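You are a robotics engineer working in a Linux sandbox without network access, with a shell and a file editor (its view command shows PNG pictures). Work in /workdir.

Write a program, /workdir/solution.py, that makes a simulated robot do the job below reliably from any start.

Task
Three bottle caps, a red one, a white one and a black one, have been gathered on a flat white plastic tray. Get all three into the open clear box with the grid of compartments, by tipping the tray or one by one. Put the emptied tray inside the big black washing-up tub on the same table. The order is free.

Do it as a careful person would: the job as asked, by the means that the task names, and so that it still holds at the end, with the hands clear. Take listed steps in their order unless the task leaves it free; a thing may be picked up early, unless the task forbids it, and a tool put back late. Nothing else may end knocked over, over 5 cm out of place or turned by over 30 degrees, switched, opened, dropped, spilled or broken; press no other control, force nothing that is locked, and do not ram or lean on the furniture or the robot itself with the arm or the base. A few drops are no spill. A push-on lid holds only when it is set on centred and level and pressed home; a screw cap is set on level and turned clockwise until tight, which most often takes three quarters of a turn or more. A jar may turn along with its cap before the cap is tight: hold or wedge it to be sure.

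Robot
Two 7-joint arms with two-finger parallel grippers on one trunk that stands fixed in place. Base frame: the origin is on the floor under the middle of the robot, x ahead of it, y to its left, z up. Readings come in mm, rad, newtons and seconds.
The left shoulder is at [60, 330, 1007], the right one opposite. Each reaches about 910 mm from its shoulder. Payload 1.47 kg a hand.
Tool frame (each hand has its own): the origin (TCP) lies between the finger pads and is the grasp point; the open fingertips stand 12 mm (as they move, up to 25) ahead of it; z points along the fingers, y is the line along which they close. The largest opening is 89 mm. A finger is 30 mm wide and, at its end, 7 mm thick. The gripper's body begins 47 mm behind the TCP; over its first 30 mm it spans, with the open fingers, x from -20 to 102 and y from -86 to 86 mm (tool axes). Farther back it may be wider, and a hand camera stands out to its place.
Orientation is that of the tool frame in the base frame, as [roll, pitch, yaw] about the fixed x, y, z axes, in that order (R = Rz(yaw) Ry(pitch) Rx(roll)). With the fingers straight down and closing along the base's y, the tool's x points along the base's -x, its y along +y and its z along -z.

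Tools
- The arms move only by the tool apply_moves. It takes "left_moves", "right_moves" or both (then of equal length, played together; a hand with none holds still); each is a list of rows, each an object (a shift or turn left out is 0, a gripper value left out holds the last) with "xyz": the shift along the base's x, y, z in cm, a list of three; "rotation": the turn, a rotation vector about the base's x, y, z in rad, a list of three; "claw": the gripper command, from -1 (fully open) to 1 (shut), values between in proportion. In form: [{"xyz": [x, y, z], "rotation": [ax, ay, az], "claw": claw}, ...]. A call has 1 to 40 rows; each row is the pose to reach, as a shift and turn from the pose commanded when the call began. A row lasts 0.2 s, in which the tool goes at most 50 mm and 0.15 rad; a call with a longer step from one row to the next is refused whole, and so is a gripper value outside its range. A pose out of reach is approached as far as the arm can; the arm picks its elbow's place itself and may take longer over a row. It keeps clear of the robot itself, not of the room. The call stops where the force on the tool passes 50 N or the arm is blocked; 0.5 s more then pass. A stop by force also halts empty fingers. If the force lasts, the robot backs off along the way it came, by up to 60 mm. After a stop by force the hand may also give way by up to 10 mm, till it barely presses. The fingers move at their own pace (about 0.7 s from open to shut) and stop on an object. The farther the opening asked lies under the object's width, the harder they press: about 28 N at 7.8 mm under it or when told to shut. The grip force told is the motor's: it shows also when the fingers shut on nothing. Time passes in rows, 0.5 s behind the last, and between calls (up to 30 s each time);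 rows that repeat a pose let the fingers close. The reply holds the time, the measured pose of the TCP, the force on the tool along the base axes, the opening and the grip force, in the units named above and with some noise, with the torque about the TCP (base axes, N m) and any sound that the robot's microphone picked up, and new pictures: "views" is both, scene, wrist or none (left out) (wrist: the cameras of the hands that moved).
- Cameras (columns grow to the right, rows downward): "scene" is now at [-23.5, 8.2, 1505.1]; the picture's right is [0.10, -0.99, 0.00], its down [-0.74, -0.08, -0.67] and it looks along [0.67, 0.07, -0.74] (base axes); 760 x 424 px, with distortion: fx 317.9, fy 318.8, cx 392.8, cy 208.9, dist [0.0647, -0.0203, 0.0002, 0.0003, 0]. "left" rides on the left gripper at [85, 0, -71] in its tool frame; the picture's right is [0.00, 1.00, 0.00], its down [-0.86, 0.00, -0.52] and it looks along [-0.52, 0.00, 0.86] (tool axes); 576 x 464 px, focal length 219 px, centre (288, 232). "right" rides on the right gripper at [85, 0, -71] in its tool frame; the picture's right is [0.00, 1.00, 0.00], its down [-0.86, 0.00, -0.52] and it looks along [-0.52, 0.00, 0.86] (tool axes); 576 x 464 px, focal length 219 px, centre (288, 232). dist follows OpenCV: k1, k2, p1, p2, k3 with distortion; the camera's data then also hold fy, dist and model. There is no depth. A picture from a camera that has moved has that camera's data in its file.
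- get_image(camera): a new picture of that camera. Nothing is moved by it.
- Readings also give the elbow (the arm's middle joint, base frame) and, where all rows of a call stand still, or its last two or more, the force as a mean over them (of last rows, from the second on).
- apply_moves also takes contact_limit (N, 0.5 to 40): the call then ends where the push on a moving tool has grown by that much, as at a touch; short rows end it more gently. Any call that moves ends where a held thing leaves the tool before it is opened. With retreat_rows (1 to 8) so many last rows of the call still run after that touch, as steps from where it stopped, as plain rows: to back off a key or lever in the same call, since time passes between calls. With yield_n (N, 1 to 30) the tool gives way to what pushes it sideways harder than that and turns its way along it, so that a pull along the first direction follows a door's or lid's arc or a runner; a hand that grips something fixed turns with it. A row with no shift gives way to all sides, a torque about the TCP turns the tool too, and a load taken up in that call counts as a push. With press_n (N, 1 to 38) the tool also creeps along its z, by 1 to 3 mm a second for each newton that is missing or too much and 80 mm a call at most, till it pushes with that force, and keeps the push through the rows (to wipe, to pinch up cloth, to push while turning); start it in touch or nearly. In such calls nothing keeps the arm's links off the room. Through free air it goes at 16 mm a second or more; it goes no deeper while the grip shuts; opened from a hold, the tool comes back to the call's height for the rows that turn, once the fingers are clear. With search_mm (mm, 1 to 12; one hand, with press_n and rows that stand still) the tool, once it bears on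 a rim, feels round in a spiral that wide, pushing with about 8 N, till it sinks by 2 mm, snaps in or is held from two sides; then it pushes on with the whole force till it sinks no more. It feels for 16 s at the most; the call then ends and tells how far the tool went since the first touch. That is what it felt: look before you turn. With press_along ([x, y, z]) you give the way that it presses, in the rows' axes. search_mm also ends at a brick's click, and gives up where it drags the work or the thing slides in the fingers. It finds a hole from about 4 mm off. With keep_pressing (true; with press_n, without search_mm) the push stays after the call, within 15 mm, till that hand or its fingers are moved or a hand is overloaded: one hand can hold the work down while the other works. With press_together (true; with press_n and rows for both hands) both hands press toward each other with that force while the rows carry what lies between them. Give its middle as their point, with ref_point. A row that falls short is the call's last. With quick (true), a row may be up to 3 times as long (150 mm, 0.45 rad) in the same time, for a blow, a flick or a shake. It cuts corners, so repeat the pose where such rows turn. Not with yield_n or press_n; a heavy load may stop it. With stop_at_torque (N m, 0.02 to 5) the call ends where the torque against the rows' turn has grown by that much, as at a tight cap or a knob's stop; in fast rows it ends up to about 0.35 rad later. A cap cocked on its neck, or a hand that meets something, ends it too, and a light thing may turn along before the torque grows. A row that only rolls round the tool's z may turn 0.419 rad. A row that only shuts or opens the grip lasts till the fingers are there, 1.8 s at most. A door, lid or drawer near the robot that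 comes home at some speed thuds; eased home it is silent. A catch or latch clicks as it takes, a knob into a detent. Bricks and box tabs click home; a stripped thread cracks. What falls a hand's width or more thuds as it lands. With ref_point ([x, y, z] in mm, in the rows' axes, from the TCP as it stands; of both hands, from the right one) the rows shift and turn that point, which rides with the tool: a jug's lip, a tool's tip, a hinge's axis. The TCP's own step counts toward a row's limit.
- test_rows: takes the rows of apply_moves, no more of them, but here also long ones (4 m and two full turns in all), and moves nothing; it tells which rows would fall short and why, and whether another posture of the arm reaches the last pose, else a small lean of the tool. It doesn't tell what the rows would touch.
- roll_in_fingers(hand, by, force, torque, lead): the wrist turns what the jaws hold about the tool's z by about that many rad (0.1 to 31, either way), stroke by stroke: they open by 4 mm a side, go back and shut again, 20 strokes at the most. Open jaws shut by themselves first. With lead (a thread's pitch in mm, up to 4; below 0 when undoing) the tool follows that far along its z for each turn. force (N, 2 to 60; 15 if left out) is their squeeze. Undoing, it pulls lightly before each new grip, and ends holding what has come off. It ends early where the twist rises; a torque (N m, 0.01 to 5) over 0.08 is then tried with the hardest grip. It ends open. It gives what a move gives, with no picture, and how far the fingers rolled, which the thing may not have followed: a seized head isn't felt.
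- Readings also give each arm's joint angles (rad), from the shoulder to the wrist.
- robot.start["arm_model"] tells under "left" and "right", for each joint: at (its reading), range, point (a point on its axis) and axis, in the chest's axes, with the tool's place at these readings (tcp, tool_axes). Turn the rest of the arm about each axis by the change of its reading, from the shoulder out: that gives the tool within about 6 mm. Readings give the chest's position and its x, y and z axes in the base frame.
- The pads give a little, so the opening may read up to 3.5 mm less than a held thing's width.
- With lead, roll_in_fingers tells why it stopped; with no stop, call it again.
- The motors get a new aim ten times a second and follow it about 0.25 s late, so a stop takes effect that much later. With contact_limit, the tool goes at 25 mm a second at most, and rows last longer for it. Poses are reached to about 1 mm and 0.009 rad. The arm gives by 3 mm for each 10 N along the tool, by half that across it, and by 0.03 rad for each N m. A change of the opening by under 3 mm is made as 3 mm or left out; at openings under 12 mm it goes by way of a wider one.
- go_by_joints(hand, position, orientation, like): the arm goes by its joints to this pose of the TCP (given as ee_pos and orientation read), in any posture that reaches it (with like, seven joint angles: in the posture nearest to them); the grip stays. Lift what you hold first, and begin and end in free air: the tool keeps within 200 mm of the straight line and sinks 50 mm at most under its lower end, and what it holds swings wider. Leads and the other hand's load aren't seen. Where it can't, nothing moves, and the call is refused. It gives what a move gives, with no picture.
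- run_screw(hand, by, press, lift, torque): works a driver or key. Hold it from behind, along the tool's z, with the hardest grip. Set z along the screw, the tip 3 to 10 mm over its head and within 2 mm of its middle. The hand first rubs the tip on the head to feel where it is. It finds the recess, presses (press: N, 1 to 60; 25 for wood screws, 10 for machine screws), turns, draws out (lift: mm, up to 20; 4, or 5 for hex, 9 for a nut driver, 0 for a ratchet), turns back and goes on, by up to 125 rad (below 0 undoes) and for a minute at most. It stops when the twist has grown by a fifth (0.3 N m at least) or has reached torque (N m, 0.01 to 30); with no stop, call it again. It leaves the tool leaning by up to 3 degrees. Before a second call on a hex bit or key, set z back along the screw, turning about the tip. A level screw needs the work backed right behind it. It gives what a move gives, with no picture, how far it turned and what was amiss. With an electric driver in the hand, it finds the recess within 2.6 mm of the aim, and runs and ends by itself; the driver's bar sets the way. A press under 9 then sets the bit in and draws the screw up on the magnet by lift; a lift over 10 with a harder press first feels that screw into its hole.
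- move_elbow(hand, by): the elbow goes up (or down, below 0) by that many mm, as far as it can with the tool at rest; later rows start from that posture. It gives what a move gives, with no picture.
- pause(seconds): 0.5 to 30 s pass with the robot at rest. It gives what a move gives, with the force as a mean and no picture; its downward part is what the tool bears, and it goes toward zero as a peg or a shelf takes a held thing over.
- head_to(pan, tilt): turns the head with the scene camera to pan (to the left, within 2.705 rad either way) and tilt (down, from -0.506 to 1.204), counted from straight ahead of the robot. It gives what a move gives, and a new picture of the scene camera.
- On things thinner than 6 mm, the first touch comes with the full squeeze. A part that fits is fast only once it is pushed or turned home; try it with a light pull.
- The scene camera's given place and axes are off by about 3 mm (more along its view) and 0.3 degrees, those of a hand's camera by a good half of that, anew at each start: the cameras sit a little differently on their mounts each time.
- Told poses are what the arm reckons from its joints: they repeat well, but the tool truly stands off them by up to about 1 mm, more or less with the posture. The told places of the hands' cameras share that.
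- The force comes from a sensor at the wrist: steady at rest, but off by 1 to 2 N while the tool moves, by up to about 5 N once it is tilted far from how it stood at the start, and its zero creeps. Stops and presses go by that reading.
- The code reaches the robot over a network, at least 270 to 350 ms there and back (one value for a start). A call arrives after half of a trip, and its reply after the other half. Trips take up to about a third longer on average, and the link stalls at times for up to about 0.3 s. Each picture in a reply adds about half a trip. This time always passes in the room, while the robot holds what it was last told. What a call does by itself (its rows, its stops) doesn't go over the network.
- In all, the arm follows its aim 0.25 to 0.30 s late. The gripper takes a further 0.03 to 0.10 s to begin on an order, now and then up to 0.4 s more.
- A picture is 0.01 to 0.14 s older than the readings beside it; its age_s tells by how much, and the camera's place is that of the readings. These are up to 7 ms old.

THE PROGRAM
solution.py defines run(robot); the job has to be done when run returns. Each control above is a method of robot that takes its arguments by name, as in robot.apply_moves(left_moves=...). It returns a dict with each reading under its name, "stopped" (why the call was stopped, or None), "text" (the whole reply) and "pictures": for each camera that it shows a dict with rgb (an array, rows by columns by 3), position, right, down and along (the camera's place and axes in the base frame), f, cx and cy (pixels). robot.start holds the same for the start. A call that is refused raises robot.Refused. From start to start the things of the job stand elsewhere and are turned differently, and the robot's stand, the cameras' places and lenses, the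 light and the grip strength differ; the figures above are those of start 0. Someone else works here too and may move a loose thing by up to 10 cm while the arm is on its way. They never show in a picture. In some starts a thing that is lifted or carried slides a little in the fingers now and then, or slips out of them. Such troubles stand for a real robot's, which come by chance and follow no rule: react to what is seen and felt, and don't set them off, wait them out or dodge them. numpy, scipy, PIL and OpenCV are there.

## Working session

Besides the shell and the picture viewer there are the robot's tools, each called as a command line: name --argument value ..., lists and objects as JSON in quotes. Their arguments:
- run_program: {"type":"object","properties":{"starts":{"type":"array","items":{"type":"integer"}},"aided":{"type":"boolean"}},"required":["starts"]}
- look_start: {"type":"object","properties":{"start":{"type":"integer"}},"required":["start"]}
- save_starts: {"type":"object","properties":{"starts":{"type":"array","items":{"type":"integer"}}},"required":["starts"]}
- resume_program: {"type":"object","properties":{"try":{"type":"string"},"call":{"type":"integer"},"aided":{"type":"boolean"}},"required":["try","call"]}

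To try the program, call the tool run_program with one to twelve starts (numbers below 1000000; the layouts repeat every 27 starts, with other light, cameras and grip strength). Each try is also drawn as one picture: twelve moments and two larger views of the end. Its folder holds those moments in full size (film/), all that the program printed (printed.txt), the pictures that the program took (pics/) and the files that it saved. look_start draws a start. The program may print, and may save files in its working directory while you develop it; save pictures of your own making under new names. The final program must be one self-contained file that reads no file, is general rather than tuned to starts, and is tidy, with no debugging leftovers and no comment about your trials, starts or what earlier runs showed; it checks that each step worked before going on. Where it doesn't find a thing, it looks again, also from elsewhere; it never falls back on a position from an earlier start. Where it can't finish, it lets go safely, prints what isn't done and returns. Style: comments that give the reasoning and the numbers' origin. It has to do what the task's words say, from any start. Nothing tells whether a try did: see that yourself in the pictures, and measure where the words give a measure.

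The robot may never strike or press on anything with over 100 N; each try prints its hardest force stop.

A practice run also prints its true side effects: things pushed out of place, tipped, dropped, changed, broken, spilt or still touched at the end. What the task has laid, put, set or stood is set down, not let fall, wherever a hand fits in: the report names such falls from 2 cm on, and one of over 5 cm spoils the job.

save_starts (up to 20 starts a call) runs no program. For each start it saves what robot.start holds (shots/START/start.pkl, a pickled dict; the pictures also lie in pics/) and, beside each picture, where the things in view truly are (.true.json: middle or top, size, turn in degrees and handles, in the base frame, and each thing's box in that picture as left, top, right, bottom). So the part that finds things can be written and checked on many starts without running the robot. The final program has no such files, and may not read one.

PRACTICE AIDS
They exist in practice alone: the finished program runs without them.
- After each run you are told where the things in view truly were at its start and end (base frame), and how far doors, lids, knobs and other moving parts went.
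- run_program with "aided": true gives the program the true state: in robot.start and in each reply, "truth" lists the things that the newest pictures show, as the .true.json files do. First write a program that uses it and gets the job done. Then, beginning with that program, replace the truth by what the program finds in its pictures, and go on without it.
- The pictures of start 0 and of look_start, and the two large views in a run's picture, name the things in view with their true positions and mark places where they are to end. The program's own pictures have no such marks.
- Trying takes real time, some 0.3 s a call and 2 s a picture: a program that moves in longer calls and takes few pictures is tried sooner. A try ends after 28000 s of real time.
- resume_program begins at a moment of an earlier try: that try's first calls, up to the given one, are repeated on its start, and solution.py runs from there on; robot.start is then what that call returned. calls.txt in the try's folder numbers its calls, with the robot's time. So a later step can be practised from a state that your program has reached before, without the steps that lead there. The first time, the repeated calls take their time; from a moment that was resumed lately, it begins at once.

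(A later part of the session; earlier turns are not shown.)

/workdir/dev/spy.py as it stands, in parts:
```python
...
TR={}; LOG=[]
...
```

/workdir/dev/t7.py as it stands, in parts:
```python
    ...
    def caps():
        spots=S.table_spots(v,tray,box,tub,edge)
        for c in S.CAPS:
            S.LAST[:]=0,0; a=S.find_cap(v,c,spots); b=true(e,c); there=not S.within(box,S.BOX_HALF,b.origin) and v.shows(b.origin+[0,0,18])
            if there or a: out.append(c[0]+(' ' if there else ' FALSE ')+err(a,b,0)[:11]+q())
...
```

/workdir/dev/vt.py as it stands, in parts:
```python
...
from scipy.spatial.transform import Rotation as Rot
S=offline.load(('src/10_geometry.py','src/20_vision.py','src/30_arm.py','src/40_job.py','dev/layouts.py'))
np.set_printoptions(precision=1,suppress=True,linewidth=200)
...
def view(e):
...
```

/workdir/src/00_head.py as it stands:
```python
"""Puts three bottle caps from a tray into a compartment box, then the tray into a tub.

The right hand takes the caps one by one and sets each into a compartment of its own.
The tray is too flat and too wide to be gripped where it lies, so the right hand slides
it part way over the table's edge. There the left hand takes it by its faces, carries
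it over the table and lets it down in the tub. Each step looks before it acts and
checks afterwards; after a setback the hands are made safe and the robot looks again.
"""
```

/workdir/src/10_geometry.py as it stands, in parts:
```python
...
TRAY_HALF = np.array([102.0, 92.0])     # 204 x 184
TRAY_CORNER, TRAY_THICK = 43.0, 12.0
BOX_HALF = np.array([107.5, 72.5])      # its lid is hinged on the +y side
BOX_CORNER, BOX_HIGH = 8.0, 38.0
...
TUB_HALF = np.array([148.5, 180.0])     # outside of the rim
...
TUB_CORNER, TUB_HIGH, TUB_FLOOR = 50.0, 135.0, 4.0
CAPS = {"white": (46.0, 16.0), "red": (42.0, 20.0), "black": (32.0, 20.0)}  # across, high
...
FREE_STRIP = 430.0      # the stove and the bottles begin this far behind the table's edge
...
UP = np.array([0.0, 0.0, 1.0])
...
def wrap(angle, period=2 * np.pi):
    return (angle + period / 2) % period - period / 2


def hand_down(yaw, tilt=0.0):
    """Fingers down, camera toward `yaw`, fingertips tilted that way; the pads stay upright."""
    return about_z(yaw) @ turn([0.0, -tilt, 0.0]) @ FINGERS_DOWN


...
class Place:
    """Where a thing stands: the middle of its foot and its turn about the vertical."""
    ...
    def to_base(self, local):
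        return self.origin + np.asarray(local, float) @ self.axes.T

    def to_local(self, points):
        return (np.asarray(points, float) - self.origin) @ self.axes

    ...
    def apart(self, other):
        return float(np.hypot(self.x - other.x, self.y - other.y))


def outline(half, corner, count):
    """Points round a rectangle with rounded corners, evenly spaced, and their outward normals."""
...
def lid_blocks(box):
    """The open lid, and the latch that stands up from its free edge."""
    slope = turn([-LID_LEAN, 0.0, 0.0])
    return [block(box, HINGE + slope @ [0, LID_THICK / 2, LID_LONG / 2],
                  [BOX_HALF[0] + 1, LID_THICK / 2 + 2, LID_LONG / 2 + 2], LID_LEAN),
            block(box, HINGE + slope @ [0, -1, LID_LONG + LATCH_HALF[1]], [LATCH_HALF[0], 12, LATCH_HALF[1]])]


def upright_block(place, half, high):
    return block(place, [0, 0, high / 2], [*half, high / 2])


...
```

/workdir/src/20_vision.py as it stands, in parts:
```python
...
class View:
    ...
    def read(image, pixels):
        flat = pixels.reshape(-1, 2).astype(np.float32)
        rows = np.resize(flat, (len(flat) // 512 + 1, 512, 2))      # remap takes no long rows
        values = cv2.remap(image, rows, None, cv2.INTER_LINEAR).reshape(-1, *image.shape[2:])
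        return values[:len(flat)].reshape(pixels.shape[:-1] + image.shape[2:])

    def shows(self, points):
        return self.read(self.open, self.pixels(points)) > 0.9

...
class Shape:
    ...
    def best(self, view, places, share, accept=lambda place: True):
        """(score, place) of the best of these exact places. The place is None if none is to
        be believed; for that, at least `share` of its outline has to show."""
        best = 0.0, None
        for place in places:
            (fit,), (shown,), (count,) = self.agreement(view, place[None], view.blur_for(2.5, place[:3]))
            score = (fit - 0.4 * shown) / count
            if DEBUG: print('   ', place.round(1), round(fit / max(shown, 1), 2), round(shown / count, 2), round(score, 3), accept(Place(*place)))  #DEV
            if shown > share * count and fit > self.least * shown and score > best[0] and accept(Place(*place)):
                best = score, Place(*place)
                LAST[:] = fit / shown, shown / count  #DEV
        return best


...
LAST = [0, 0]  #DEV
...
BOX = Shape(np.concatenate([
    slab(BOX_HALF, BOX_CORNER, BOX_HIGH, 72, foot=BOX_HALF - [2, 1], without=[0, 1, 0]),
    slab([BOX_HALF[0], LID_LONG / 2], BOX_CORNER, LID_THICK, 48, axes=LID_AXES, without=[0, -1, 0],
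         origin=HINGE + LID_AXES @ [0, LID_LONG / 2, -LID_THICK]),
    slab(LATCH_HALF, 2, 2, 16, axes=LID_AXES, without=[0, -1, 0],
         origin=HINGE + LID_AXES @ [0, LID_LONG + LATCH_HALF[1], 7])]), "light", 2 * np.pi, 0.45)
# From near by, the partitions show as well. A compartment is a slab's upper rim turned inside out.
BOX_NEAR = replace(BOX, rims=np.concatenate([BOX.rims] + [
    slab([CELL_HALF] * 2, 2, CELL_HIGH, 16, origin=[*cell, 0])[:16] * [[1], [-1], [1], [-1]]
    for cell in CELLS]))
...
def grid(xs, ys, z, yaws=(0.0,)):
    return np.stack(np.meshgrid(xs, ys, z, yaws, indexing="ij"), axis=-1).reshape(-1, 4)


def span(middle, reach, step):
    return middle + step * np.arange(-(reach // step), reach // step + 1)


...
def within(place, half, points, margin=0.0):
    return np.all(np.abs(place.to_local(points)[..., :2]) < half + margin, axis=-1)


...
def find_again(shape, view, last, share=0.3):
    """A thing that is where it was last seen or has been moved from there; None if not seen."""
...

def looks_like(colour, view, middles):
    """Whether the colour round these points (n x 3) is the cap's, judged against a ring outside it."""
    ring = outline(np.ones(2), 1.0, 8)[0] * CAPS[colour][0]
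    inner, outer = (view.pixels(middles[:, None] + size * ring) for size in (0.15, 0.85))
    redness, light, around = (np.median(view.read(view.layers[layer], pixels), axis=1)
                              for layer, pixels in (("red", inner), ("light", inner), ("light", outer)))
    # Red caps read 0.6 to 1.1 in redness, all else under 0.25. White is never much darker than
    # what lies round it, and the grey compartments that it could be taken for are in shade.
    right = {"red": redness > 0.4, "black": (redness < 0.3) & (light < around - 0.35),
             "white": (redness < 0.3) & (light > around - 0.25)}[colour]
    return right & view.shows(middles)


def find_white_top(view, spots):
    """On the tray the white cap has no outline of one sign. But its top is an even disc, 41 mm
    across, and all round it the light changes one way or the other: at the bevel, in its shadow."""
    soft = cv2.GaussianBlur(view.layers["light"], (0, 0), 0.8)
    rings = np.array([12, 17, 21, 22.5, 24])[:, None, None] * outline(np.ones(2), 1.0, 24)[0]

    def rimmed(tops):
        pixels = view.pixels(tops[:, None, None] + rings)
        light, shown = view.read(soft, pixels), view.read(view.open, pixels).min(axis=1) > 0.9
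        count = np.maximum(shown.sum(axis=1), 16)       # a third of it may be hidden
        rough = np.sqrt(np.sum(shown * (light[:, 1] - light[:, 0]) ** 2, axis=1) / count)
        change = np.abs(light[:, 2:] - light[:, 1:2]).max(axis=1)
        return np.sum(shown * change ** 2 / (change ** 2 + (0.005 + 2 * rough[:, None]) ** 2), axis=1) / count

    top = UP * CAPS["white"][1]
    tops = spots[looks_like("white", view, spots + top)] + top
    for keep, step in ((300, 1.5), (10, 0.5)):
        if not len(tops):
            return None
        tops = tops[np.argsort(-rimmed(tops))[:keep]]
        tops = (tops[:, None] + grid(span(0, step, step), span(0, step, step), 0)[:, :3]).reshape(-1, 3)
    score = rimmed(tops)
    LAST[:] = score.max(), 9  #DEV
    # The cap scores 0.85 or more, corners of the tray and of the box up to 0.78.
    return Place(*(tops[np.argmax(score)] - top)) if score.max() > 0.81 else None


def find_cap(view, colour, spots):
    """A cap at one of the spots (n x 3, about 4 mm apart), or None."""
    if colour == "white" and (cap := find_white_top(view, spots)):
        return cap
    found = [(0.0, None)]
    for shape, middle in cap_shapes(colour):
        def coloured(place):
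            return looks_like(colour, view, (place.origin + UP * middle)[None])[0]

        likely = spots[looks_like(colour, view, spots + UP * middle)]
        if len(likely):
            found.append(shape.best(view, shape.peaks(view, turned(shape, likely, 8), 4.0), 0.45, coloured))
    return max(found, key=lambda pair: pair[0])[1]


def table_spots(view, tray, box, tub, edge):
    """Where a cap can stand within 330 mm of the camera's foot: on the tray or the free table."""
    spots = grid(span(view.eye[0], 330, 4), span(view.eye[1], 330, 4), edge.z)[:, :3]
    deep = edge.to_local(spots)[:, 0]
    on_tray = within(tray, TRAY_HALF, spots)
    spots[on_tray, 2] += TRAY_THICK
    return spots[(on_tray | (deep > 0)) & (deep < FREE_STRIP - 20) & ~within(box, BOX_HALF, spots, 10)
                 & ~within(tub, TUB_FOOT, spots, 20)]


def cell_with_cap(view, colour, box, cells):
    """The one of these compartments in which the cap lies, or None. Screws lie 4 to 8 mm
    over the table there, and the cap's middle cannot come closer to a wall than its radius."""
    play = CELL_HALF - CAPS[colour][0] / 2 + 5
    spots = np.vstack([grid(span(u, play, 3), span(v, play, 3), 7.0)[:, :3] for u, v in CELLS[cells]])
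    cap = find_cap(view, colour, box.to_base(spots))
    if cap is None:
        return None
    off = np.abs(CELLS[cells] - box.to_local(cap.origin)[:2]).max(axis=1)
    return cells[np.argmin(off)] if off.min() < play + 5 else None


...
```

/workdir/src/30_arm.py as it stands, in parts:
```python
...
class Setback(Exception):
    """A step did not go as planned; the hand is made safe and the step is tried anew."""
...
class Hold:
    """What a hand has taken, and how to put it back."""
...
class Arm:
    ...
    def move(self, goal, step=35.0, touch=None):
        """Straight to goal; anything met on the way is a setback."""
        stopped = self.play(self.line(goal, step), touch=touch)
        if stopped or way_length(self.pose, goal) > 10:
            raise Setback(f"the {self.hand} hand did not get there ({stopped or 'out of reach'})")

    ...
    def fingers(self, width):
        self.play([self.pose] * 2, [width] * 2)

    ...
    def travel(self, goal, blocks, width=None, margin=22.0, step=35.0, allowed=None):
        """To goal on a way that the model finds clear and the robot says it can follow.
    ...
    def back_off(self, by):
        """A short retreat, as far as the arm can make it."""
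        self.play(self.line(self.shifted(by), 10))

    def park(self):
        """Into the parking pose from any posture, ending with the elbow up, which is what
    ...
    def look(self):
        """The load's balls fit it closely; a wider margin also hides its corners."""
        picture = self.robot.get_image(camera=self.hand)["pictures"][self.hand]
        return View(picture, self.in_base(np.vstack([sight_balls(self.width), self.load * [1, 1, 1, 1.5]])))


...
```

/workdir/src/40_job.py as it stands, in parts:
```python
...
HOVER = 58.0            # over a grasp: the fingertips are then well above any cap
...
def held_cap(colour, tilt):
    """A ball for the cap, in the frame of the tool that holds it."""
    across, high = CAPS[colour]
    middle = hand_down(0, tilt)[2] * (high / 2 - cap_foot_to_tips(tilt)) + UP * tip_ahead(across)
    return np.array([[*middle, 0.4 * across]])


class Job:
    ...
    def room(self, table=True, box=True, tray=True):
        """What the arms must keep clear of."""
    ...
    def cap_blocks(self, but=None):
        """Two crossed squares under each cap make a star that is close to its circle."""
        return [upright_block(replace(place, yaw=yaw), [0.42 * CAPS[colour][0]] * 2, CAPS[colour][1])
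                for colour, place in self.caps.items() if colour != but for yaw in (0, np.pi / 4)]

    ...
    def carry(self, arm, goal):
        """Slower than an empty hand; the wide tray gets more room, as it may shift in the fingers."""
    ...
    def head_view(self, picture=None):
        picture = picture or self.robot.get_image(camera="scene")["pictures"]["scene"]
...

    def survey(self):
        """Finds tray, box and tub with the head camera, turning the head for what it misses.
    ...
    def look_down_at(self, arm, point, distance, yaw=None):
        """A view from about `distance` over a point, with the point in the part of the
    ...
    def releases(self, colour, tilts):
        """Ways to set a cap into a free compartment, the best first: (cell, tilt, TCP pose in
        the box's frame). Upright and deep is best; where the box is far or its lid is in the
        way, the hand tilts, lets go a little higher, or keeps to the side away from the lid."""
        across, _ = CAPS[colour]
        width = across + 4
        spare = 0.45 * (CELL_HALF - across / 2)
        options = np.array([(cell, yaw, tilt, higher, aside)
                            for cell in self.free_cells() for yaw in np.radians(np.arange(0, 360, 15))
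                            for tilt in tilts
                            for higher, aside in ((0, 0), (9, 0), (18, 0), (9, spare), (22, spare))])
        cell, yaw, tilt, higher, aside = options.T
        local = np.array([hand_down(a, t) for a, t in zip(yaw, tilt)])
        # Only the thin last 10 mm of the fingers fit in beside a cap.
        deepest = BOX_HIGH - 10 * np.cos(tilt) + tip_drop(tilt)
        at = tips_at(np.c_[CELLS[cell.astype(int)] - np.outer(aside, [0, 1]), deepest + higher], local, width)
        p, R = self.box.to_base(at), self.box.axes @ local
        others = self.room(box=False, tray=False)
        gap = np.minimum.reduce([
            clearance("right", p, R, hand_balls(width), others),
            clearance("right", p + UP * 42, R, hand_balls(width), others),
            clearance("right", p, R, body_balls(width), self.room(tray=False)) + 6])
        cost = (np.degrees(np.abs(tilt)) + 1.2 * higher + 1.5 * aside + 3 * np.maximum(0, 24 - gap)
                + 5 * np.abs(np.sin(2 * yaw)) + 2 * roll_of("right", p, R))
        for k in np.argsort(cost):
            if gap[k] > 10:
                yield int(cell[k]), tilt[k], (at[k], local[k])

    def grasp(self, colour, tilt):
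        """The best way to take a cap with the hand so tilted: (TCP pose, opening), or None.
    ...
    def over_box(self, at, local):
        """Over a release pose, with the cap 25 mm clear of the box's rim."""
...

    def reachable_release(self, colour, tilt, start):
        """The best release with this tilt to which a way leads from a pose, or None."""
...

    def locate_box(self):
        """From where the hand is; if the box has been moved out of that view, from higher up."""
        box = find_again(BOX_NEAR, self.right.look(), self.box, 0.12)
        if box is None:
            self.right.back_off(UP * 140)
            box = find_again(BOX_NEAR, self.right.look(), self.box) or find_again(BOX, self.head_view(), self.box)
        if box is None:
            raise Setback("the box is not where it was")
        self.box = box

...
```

View /workdir/pics/false.png

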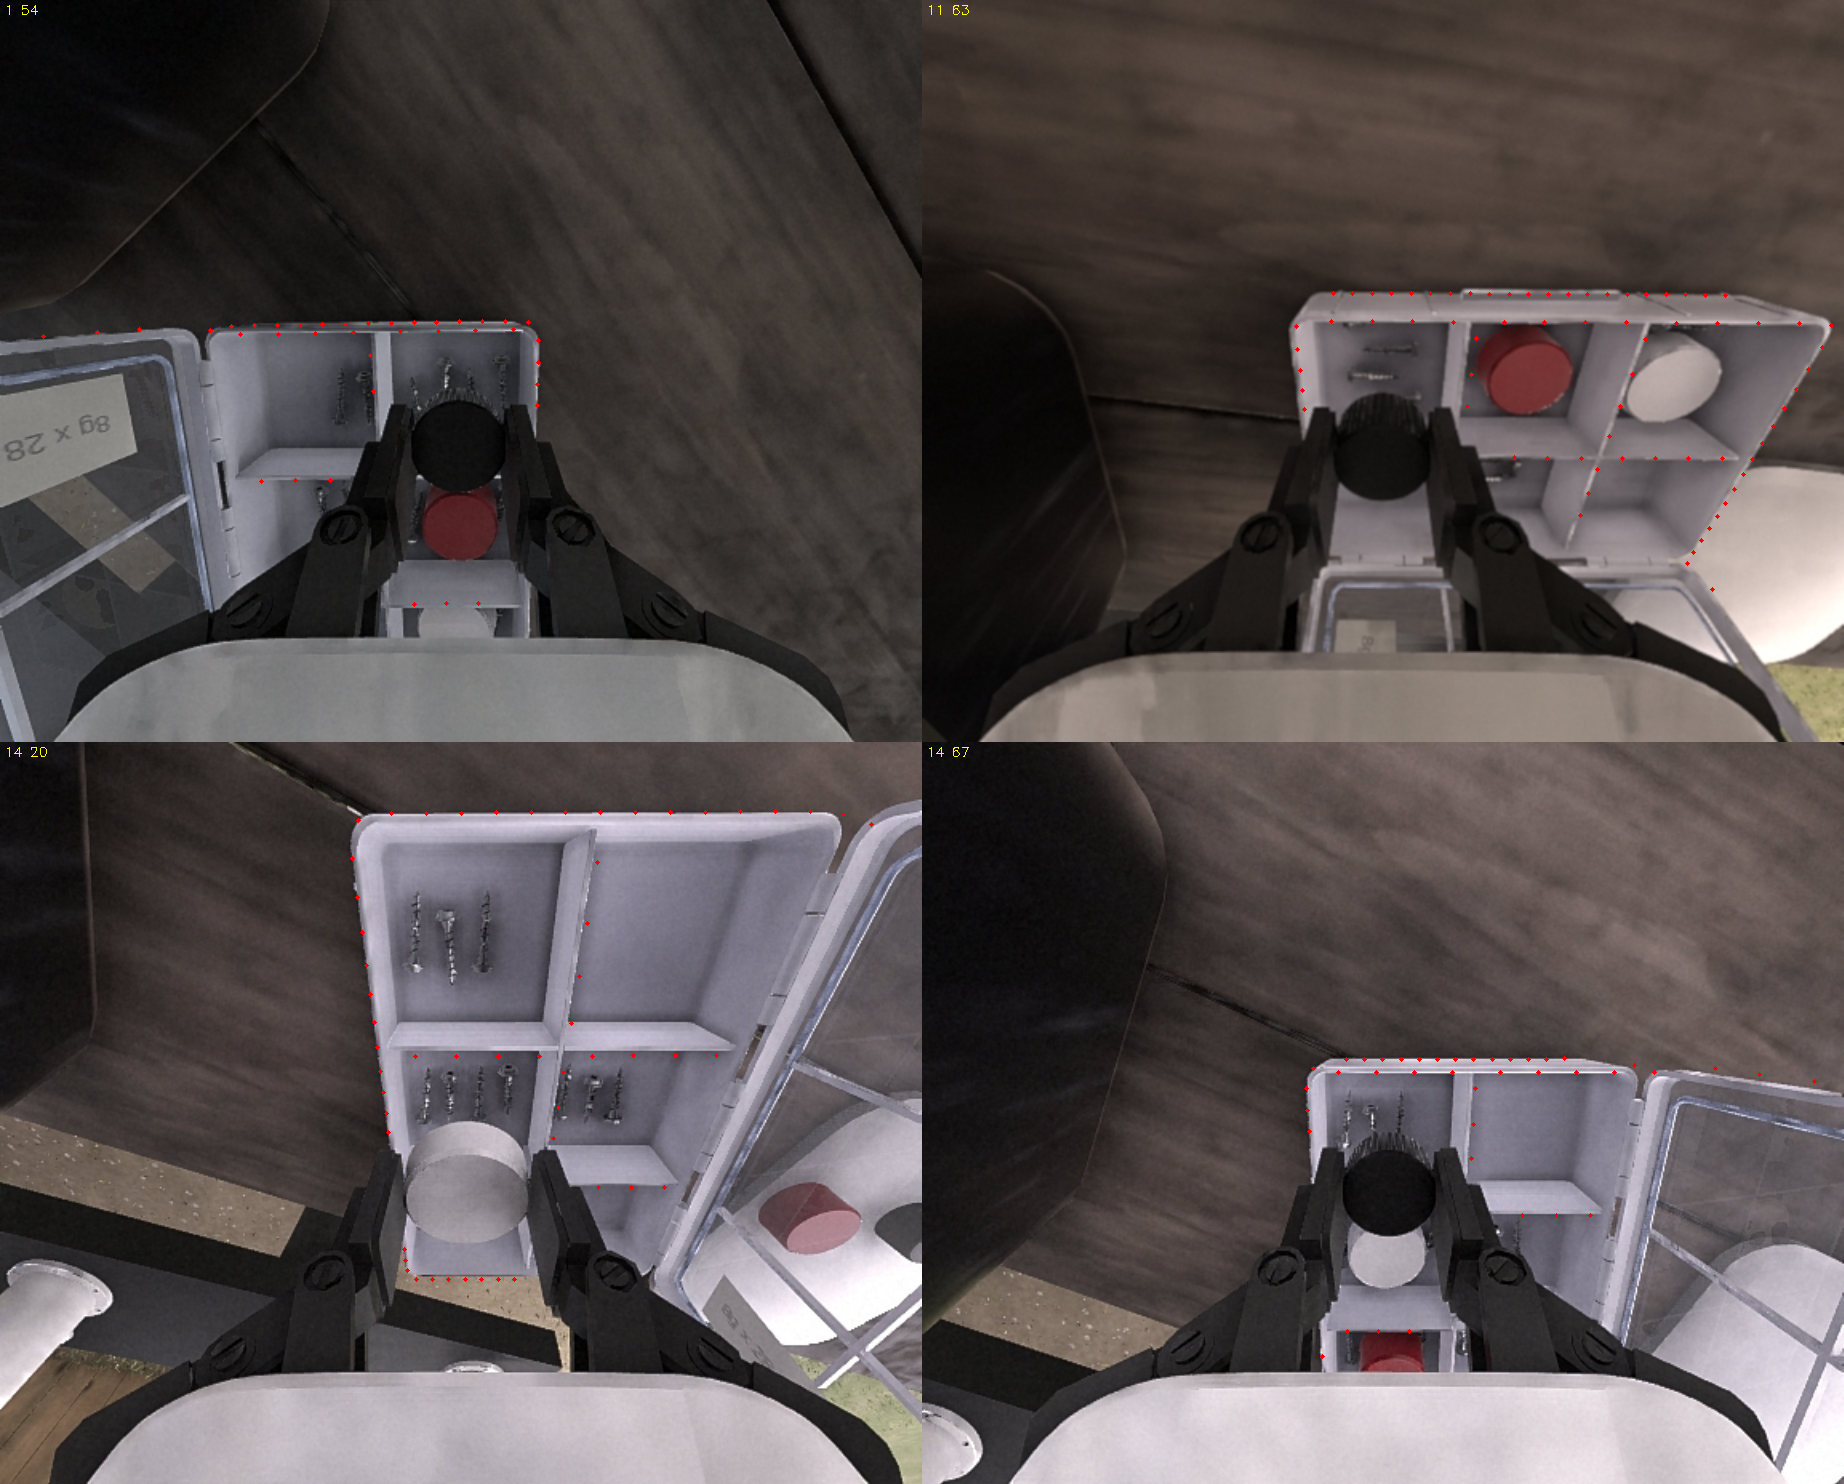

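```bash
cd /workdir && python3 - <<'EOF'
s=open('src/20_vision.py').read()
s=s.replace("BOX_NEAR = replace(BOX, rims=np.concatenate(","BOX_NEAR = replace(BOX, least=0.4, rims=np.concatenate(")
a=s.index("def looks_like("); b=s.index("def find_white_top")
s=s[:a]+'''def looks_like(colour, view, middles, contrast):
    """Whether the colour round these points (n x 3) is the cap's. Black and white are judged
    against a ring outside it, from which they have to differ by `contrast`."""
    ring = outline(np.ones(2), 1.0, 8)[0] * CAPS[colour][0]
    inner, outer = (view.pixels(middles[:, None] + size * ring) for size in (0.15, 0.85))
    redness, light, around = (np.median(view.read(view.layers[layer], pixels), axis=1)
                              for layer, pixels in (("red", inner), ("light", inner), ("light", outer)))
    LAST[2:] = (light - around)[:1]  #DEV
    # Red caps read 0.6 to 1.1 in redness, all else under 0.25.
    right = {"red": redness > 0.4, "black": (redness < 0.3) & (light < around - contrast),
             "white": (redness < 0.3) & (light > around + contrast)}[colour]
    return right & view.shows(middles)


'''+s[b:]
s=s.replace('looks_like("white", view, spots + top)]','looks_like("white", view, spots + top, -0.25)]')
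s=s.replace('def find_cap(view, colour, spots):','def find_cap(view, colour, spots, contrast=0.35):')
s=s.replace('(place.origin + UP * middle)[None])[0]','(place.origin + UP * middle)[None], contrast)[0]').replace('spots + UP * middle)]','spots + UP * middle, contrast)]')
s=s.replace("LAST[:] = ","LAST[:2] = ")
a=s.index("def table_spots("); b=s.index("def cell_with_cap")
s=s[:a]+'''def table_spots(view, tray, box, tub, edge):
    """Where a cap can stand within 330 mm of the camera's foot: on the tray or the free table,
    and not behind the box, its lid or the tub, whose parts could be taken for it."""
    spots = grid(span(view.eye[0], 330, 4), span(view.eye[1], 330, 4), edge.z)[:, :3]
    deep, on_tray = edge.to_local(spots)[:, 0], within(tray, TRAY_HALF, spots)
    spots[on_tray, 2] += TRAY_THICK
    spots = spots[(on_tray | (deep > 0)) & (deep < FREE_STRIP - 20)]
    for middle, axes, half in [*lid_blocks(box), upright_block(box, BOX_HALF + 5, BOX_HIGH),
                               upright_block(tub, TUB_HALF - 15, TUB_HIGH)]:
        # The share of the line of sight at which it enters and leaves each pair of faces.
        eye, sight = (view.eye - middle) @ axes, (spots + UP * 15 - view.eye) @ axes + 1e-6
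        enters, leaves = np.sort([(-half - eye) / sight, (half - eye) / sight], axis=0)
        spots = spots[np.maximum(enters.max(axis=1), 0) > np.minimum(leaves.min(axis=1), 1)]
    return spots


'''+s[b:]
open('src/20_vision.py','w').write(s)
s=open('src/40_job.py').read()
a=s.index("    def locate_box("); b=s.index("        p, R = self.box.to_base(at), self.box.axes @ local\n        if arm.feel")
s=s[:a]+'''    def box_has_stayed(self):
        """Locates the box from over a compartment. So near, only a part of it shows; that will
        do to confirm its place, but a new place is taken from higher up."""
        def same(box):
            return box and box.apart(last) < 14 and abs(wrap(box.yaw - last.yaw)) < 0.1

        last = self.box
        box = find_again(BOX_NEAR, self.right.look(), last, 0.12)
        if not same(box):
            self.right.back_off(UP * 140)
            box = find_again(BOX_NEAR, self.right.look(), last) or find_again(BOX, self.head_view(), last)
        if box is None:
            raise Setback("the box is not where it was")
        self.box = box
        return same(box)

    def put_cap(self, colour, tilt):
        arm = self.right
        for _ in range(4):      # the box, too, may be moved meanwhile
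            plan = self.reachable_release(colour, tilt, arm.pose)
            if plan is None:
                raise Setback("no compartment is in reach")
            cell, at, local = plan
            self.carry(arm, self.over_box(at, local))
            if self.box_has_stayed():
                break
        else:
            raise Setback("the box does not stay put")
        self.carry(arm, self.over_box(at, local))
'''+s[b:]
open('src/40_job.py','w').write(s)
EOF
cat > dev/collect_caps.py <<'EOF'


# ---- development only: puts caps in odd places and photographs them
def run(robot):
    job=Job(robot); arm=job.right
    job.left.park(); arm.park(); job.survey()
    N=dict(red='bottle lid',white='small lid',black='bottle cap')
    rng=np.random.default_rng(int(robot.start['right_ee_pos'][0]*10))
    def truth():
        job.caps={c:Place(*TR[n]['centre'][:2],TR[n]['foot_top_z'][0]) for c,n in N.items()}
    def odd_look(p):
        job.look_down_at(arm,np.r_[p[:2],880],240)
    for c,where in (('white','tray'),('white','tray'),('black','table'),('red','table'),('white','table'),('black','table'),('white','table')):
        try:
            truth(); tilt=0.
            g=job.grasp(c,tilt)
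            if not g: continue
            (p,R),w=g
            arm.travel((p+UP*HOVER,R),job.room()+job.cap_blocks(),w); arm.look()
            arm.move((p,R),step=8); arm.look(); arm.fingers(0)
            del job.caps[c]; arm.hold=Hold(held_cap(c,0),(p,R),w,UP*HOVER); arm.move((p+UP*HOVER,R))
            if where=='tray': t=job.tray.origin+[-10,0,12]
            else: t=job.tray.origin+[rng.uniform(-20,120),rng.uniform(-200,-150),0]
            tl=np.radians(rng.choice([65,80]) if where=='tray' or rng.random()<.6 else 0)
            R=hand_down(rng.uniform(-.3,.3),tl)
            arm.travel((t+UP*(75 if tl else 32),R),job.room()+job.cap_blocks(),margin=10); arm.fingers(70); arm.hold=None
            arm.back_off(UP*60); odd_look(t); truth(); print(c,where,TR[N[c]]['centre'],TR[N[c]]['tilt'])
            odd_look(job.caps[c].origin+[40,-60,0])
        except Setback as e: print(e); arm.fingers(70); arm.hold=None; arm.back_off(UP*60)
EOF
cat src/00_head.py src/10_geometry.py src/20_vision.py src/30_arm.py src/40_job.py dev/spy.py > solution.py; python3 -m py_compile solution.py
```

```text
(no output)
```

run_program --starts '[100,101,102,103]'

```text
start 100: the program ran to its end; ended at 484 s after 235 calls; force stops 0; side effects: none; picture: runs/013_start100/film.png
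truly, at the start (base frame, mm): bottle lid middle [676.0, -365.0, 902.0], turned -101.0 degrees; screw box middle [719.0, -180.0, 899.0], turned -166.0 degrees; small lid middle [614.0, -432.0, 900.0], turned -22.0 degrees; bottle cap middle [700.0, -420.0, 902.0], turned -90.0 degrees; box lid middle [660.0, -420.0, 886.0], turned -90.0 degrees
truly, at the end (base frame, mm): bottle lid middle [707.0, -143.0, 896.0], turned 120.0 degrees; screw box middle [717.0, -176.0, 899.0], turned -166.0 degrees; small lid middle [648.0, -153.0, 894.0], turned 9.0 degrees; bottle cap middle [779.0, -125.0, 897.0], turned -69.0 degrees; box lid middle [584.0, -420.0, 886.0], turned -90.0 degrees; wash tub top [708.0, 187.0, 884.0], turned -91.0 degrees; jar lid middle [605.0, 606.0, 928.0], turned -90.0 degrees
truly, parts that move: screw box latch turns from 0 (shut) to 100 (open) degrees: 62 at the start, 62 to 62 on the way, 62 at the end; screw box lid turns from 0 (shut) to 100 (open) degrees: 96 at the start, 96 to 96.2 on the way, 96.2 at the end; left stove knob turns from 0 (shut) to 160 (open) degrees: 0 at the start, 0 to 0 on the way, 0 at the end; right stove knob turns from 0 (shut) to 160 (open) degrees: 0 at the start, 0 to 0 on the way, 0 at the end
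no clear way for the left hand
no clear way for the left hand
no clear way for the left hand
no clear way for the left hand
NOT DONE: the tray was not seen lying in the tub
cpu 87

start 101: the program ran to its end; ended at 242 s after 109 calls; force stops 0; side effects: none; picture: runs/013_start101/film.png
truly, at the start (base frame, mm): bottle lid middle [599.0, -340.0, 902.0], turned 41.0 degrees; screw box middle [623.0, -37.0, 899.0], turned 75.0 degrees; small lid middle [732.0, -251.0, 900.0], turned -155.0 degrees; bottle cap middle [700.0, -320.0, 902.0], turned -90.0 degrees; box lid middle [660.0, -320.0, 886.0], turned -90.0 degrees; screw box latch middle [534.0, -14.0, 1085.0], turned to 62.0 degrees (shut 0.0, open 100.0); screw box lid middle [536.0, -14.0, 991.0], turned to 96.0 degrees (shut 0.0, open 100.0)
truly, at the end (base frame, mm): bottle lid middle [668.0, -47.0, 897.0], turned 39.0 degrees; screw box middle [627.0, -36.0, 899.0], turned 76.0 degrees; small lid middle [633.0, -102.0, 894.0], turned -93.0 degrees; bottle cap middle [669.0, 27.0, 900.0], turned 79.0 degrees; box lid middle [709.0, 321.0, 890.0], turned -1.0 degrees; wash tub top [713.0, 292.0, 884.0], turned -91.0 degrees
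truly, parts that move: screw box latch turns from 0 (shut) to 100 (open) degrees: 62 at the start, 62 to 62 on the way, 62 at the end; screw box lid turns from 0 (shut) to 100 (open) degrees: 96 at the start, 94.4 to 96 on the way, 94.4 at the end; left stove knob turns from 0 (shut) to 160 (open) degrees: 0 at the start, 0 to 0 on the way, 0 at the end; igniter button slides from 0 (shut) to 5 (open) mm: -0 at the start, -0 to -0 on the way, -0 at the end; right stove knob turns from 0 (shut) to 160 (open) degrees: 0 at the start, 0 to 0 on the way, 0 at the end
Done: the caps are in the box, the tray is in the tub.
cpu 27

start 102: the program ran to its end; ended at 65 s after 22 calls; force stops 0; side effects: none; picture: runs/013_start102/film.png
truly, at the start (base frame, mm): bottle lid middle [657.0, -234.0, 902.0], turned -169.0 degrees; screw box middle [772.0, 31.0, 899.0], turned -165.0 degrees; small lid middle [662.0, -325.0, 900.0], turned -14.0 degrees; bottle cap middle [750.0, -270.0, 902.0], turned -90.0 degrees; box lid middle [710.0, -270.0, 886.0], turned -90.0 degrees
truly, at the end (base frame, mm): bottle lid middle [657.0, -234.0, 902.0], turned -169.0 degrees; screw box middle [772.0, 31.0, 899.0], turned -165.0 degrees; small lid middle [662.0, -325.0, 900.0], turned -14.0 degrees; bottle cap middle [750.0, -270.0, 902.0], turned -90.0 degrees; box lid middle [710.0, -270.0, 886.0], turned -90.0 degrees
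truly, parts that move: screw box latch turns from 0 (shut) to 100 (open) degrees: 62 at the start, 62 to 62 on the way, 62 at the end; screw box lid turns from 0 (shut) to 100 (open) degrees: 96 at the start, 96 to 96 on the way, 96 at the end; left stove knob turns from 0 (shut) to 160 (open) degrees: 0 at the start, 0 to 0 on the way, 0 at the end; igniter button slides from 0 (shut) to 5 (open) mm: -0 at the start, -0 to -0 on the way, -0 at the end
the tray is not where it was
the tray is not where it was
stopped: the tray is not where it was
NOT DONE: the white cap was not seen in the box; the red cap was not seen in the box; the black cap was not seen in the box; the tray was not seen lying in the tub
cpu 21

start 103: the program ran to its end; ended at 756 s after 388 calls; force stops 0; side effects: screw box was pushed out of place; picture: runs/013_start103/film.png
truly, at the start (base frame, mm): bottle lid middle [720.0, -475.0, 902.0], turned 84.0 degrees; screw box middle [784.0, -144.0, 899.0], turned 155.0 degrees; small lid middle [631.0, -445.0, 900.0], turned 121.0 degrees; bottle cap middle [700.0, -420.0, 902.0], turned -90.0 degrees; box lid middle [660.0, -420.0, 886.0], turned -90.0 degrees; washing-up tub middle [708.0, 187.0, 947.0], turned -91.0 degrees; screw box latch middle [745.0, -227.0, 1085.0], turned to 62.0 degrees (shut 0.0, open 100.0); screw box lid middle [746.0, -226.0, 991.0], turned to 96.0 degrees (shut 0.0, open 100.0)
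truly, at the end (base frame, mm): bottle lid middle [707.0, -698.0, 917.0], turned -14.0 degrees; screw box middle [691.0, -599.0, 911.0], turned -103.0 degrees; small lid middle [619.0, -666.0, 918.0], turned -103.0 degrees; bottle cap middle [833.0, -571.0, 890.0], turned 74.0 degrees; box lid middle [700.0, -596.0, 886.0], turned -70.0 degrees; jar lid middle [605.0, 606.0, 928.0], turned -90.0 degrees
truly, parts that move: screw box latch turns from 0 (shut) to 100 (open) degrees: 62 at the start, 62 to 68.5 on the way, 68.4 at the end; screw box lid turns from 0 (shut) to 100 (open) degrees: 96 at the start, 73.3 to 100 on the way, 100 at the end; left stove knob turns from 0 (shut) to 160 (open) degrees: 0 at the start, 0 to 0 on the way, 0 at the end; igniter button slides from 0 (shut) to 5 (open) mm: -0 at the start, -0 to -0 on the way, -0 at the end; right stove knob turns from 0 (shut) to 160 (open) degrees: 0 at the start, 0 to 0 on the way, 0 at the end; left wind shield turns from 0 (shut) to 100 (open) degrees: 92 at the start, 92 to 92 on the way, 92 at the end
sked; the commanded pose now lies on the row's line, as far along as the tool got)
the right hand did not get there (stopped in row 5 (right hand): the force on the tool changed by as much as was asked; the commanded pose now lies on the row's line, as far along as the tool got)
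the right hand did not get there (stopped in row 5 (right hand): the force on the tool changed by as much as was asked; the commanded pose now lies on the row's line, as far along as the tool got)
the black cap is not where it was
the black cap is not where it was
the right hand did not get there (stopped in row 5 (right hand): the force on the tool changed by as much as was asked; the commanded pose now lies on the row's line, as far along as the tool got)
the right hand did not get there (stopped in row 4 (right hand): the force on the tool changed by as much as was asked; the commanded pose now lies on the row's line, as far along as the tool got)
the right hand did not get there (stopped in row 3 (right hand): the force on the tool changed by as much as was asked; the commanded pose now lies on the row's line, as far along as the tool got)
the right hand did not get there (stopped in row 4 (right hand): the force on the tool changed by as much as was asked; the commanded pose now lies on the row's line, as far along as the tool got)
the white cap is not where it was
the white cap is not where it was
the white cap is not where it was
the white cap is not where it was
the white cap is not where it was
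the white cap is not where it was
the right hand did not get there (stopped in row 3 (right hand): the force on the tool changed by as much as was asked; the commanded pose now lies on the row's line, as far along as the tool got)
the red cap is not where it was
the right hand did not get there (stopped in row 3 (right hand): the force on the tool changed by as much as was asked; the commanded pose now lies on the row's line, as far along as the tool got)
the red cap is not where it was
the red cap is not where it was
the right hand did not get there (stopped in row 8 (right hand): the force on the tool changed by as much as was asked; the commanded pose now lies on the row's line, as far along as the tool got)
the black cap is not where it was
the tray is not where it was
not found: tray
stopped: not found: tray
NOT DONE: the white cap was not seen in the box; the red cap was not seen in the box; the black cap was not seen in the box; the tray was not seen lying in the tub
cpu 239
```

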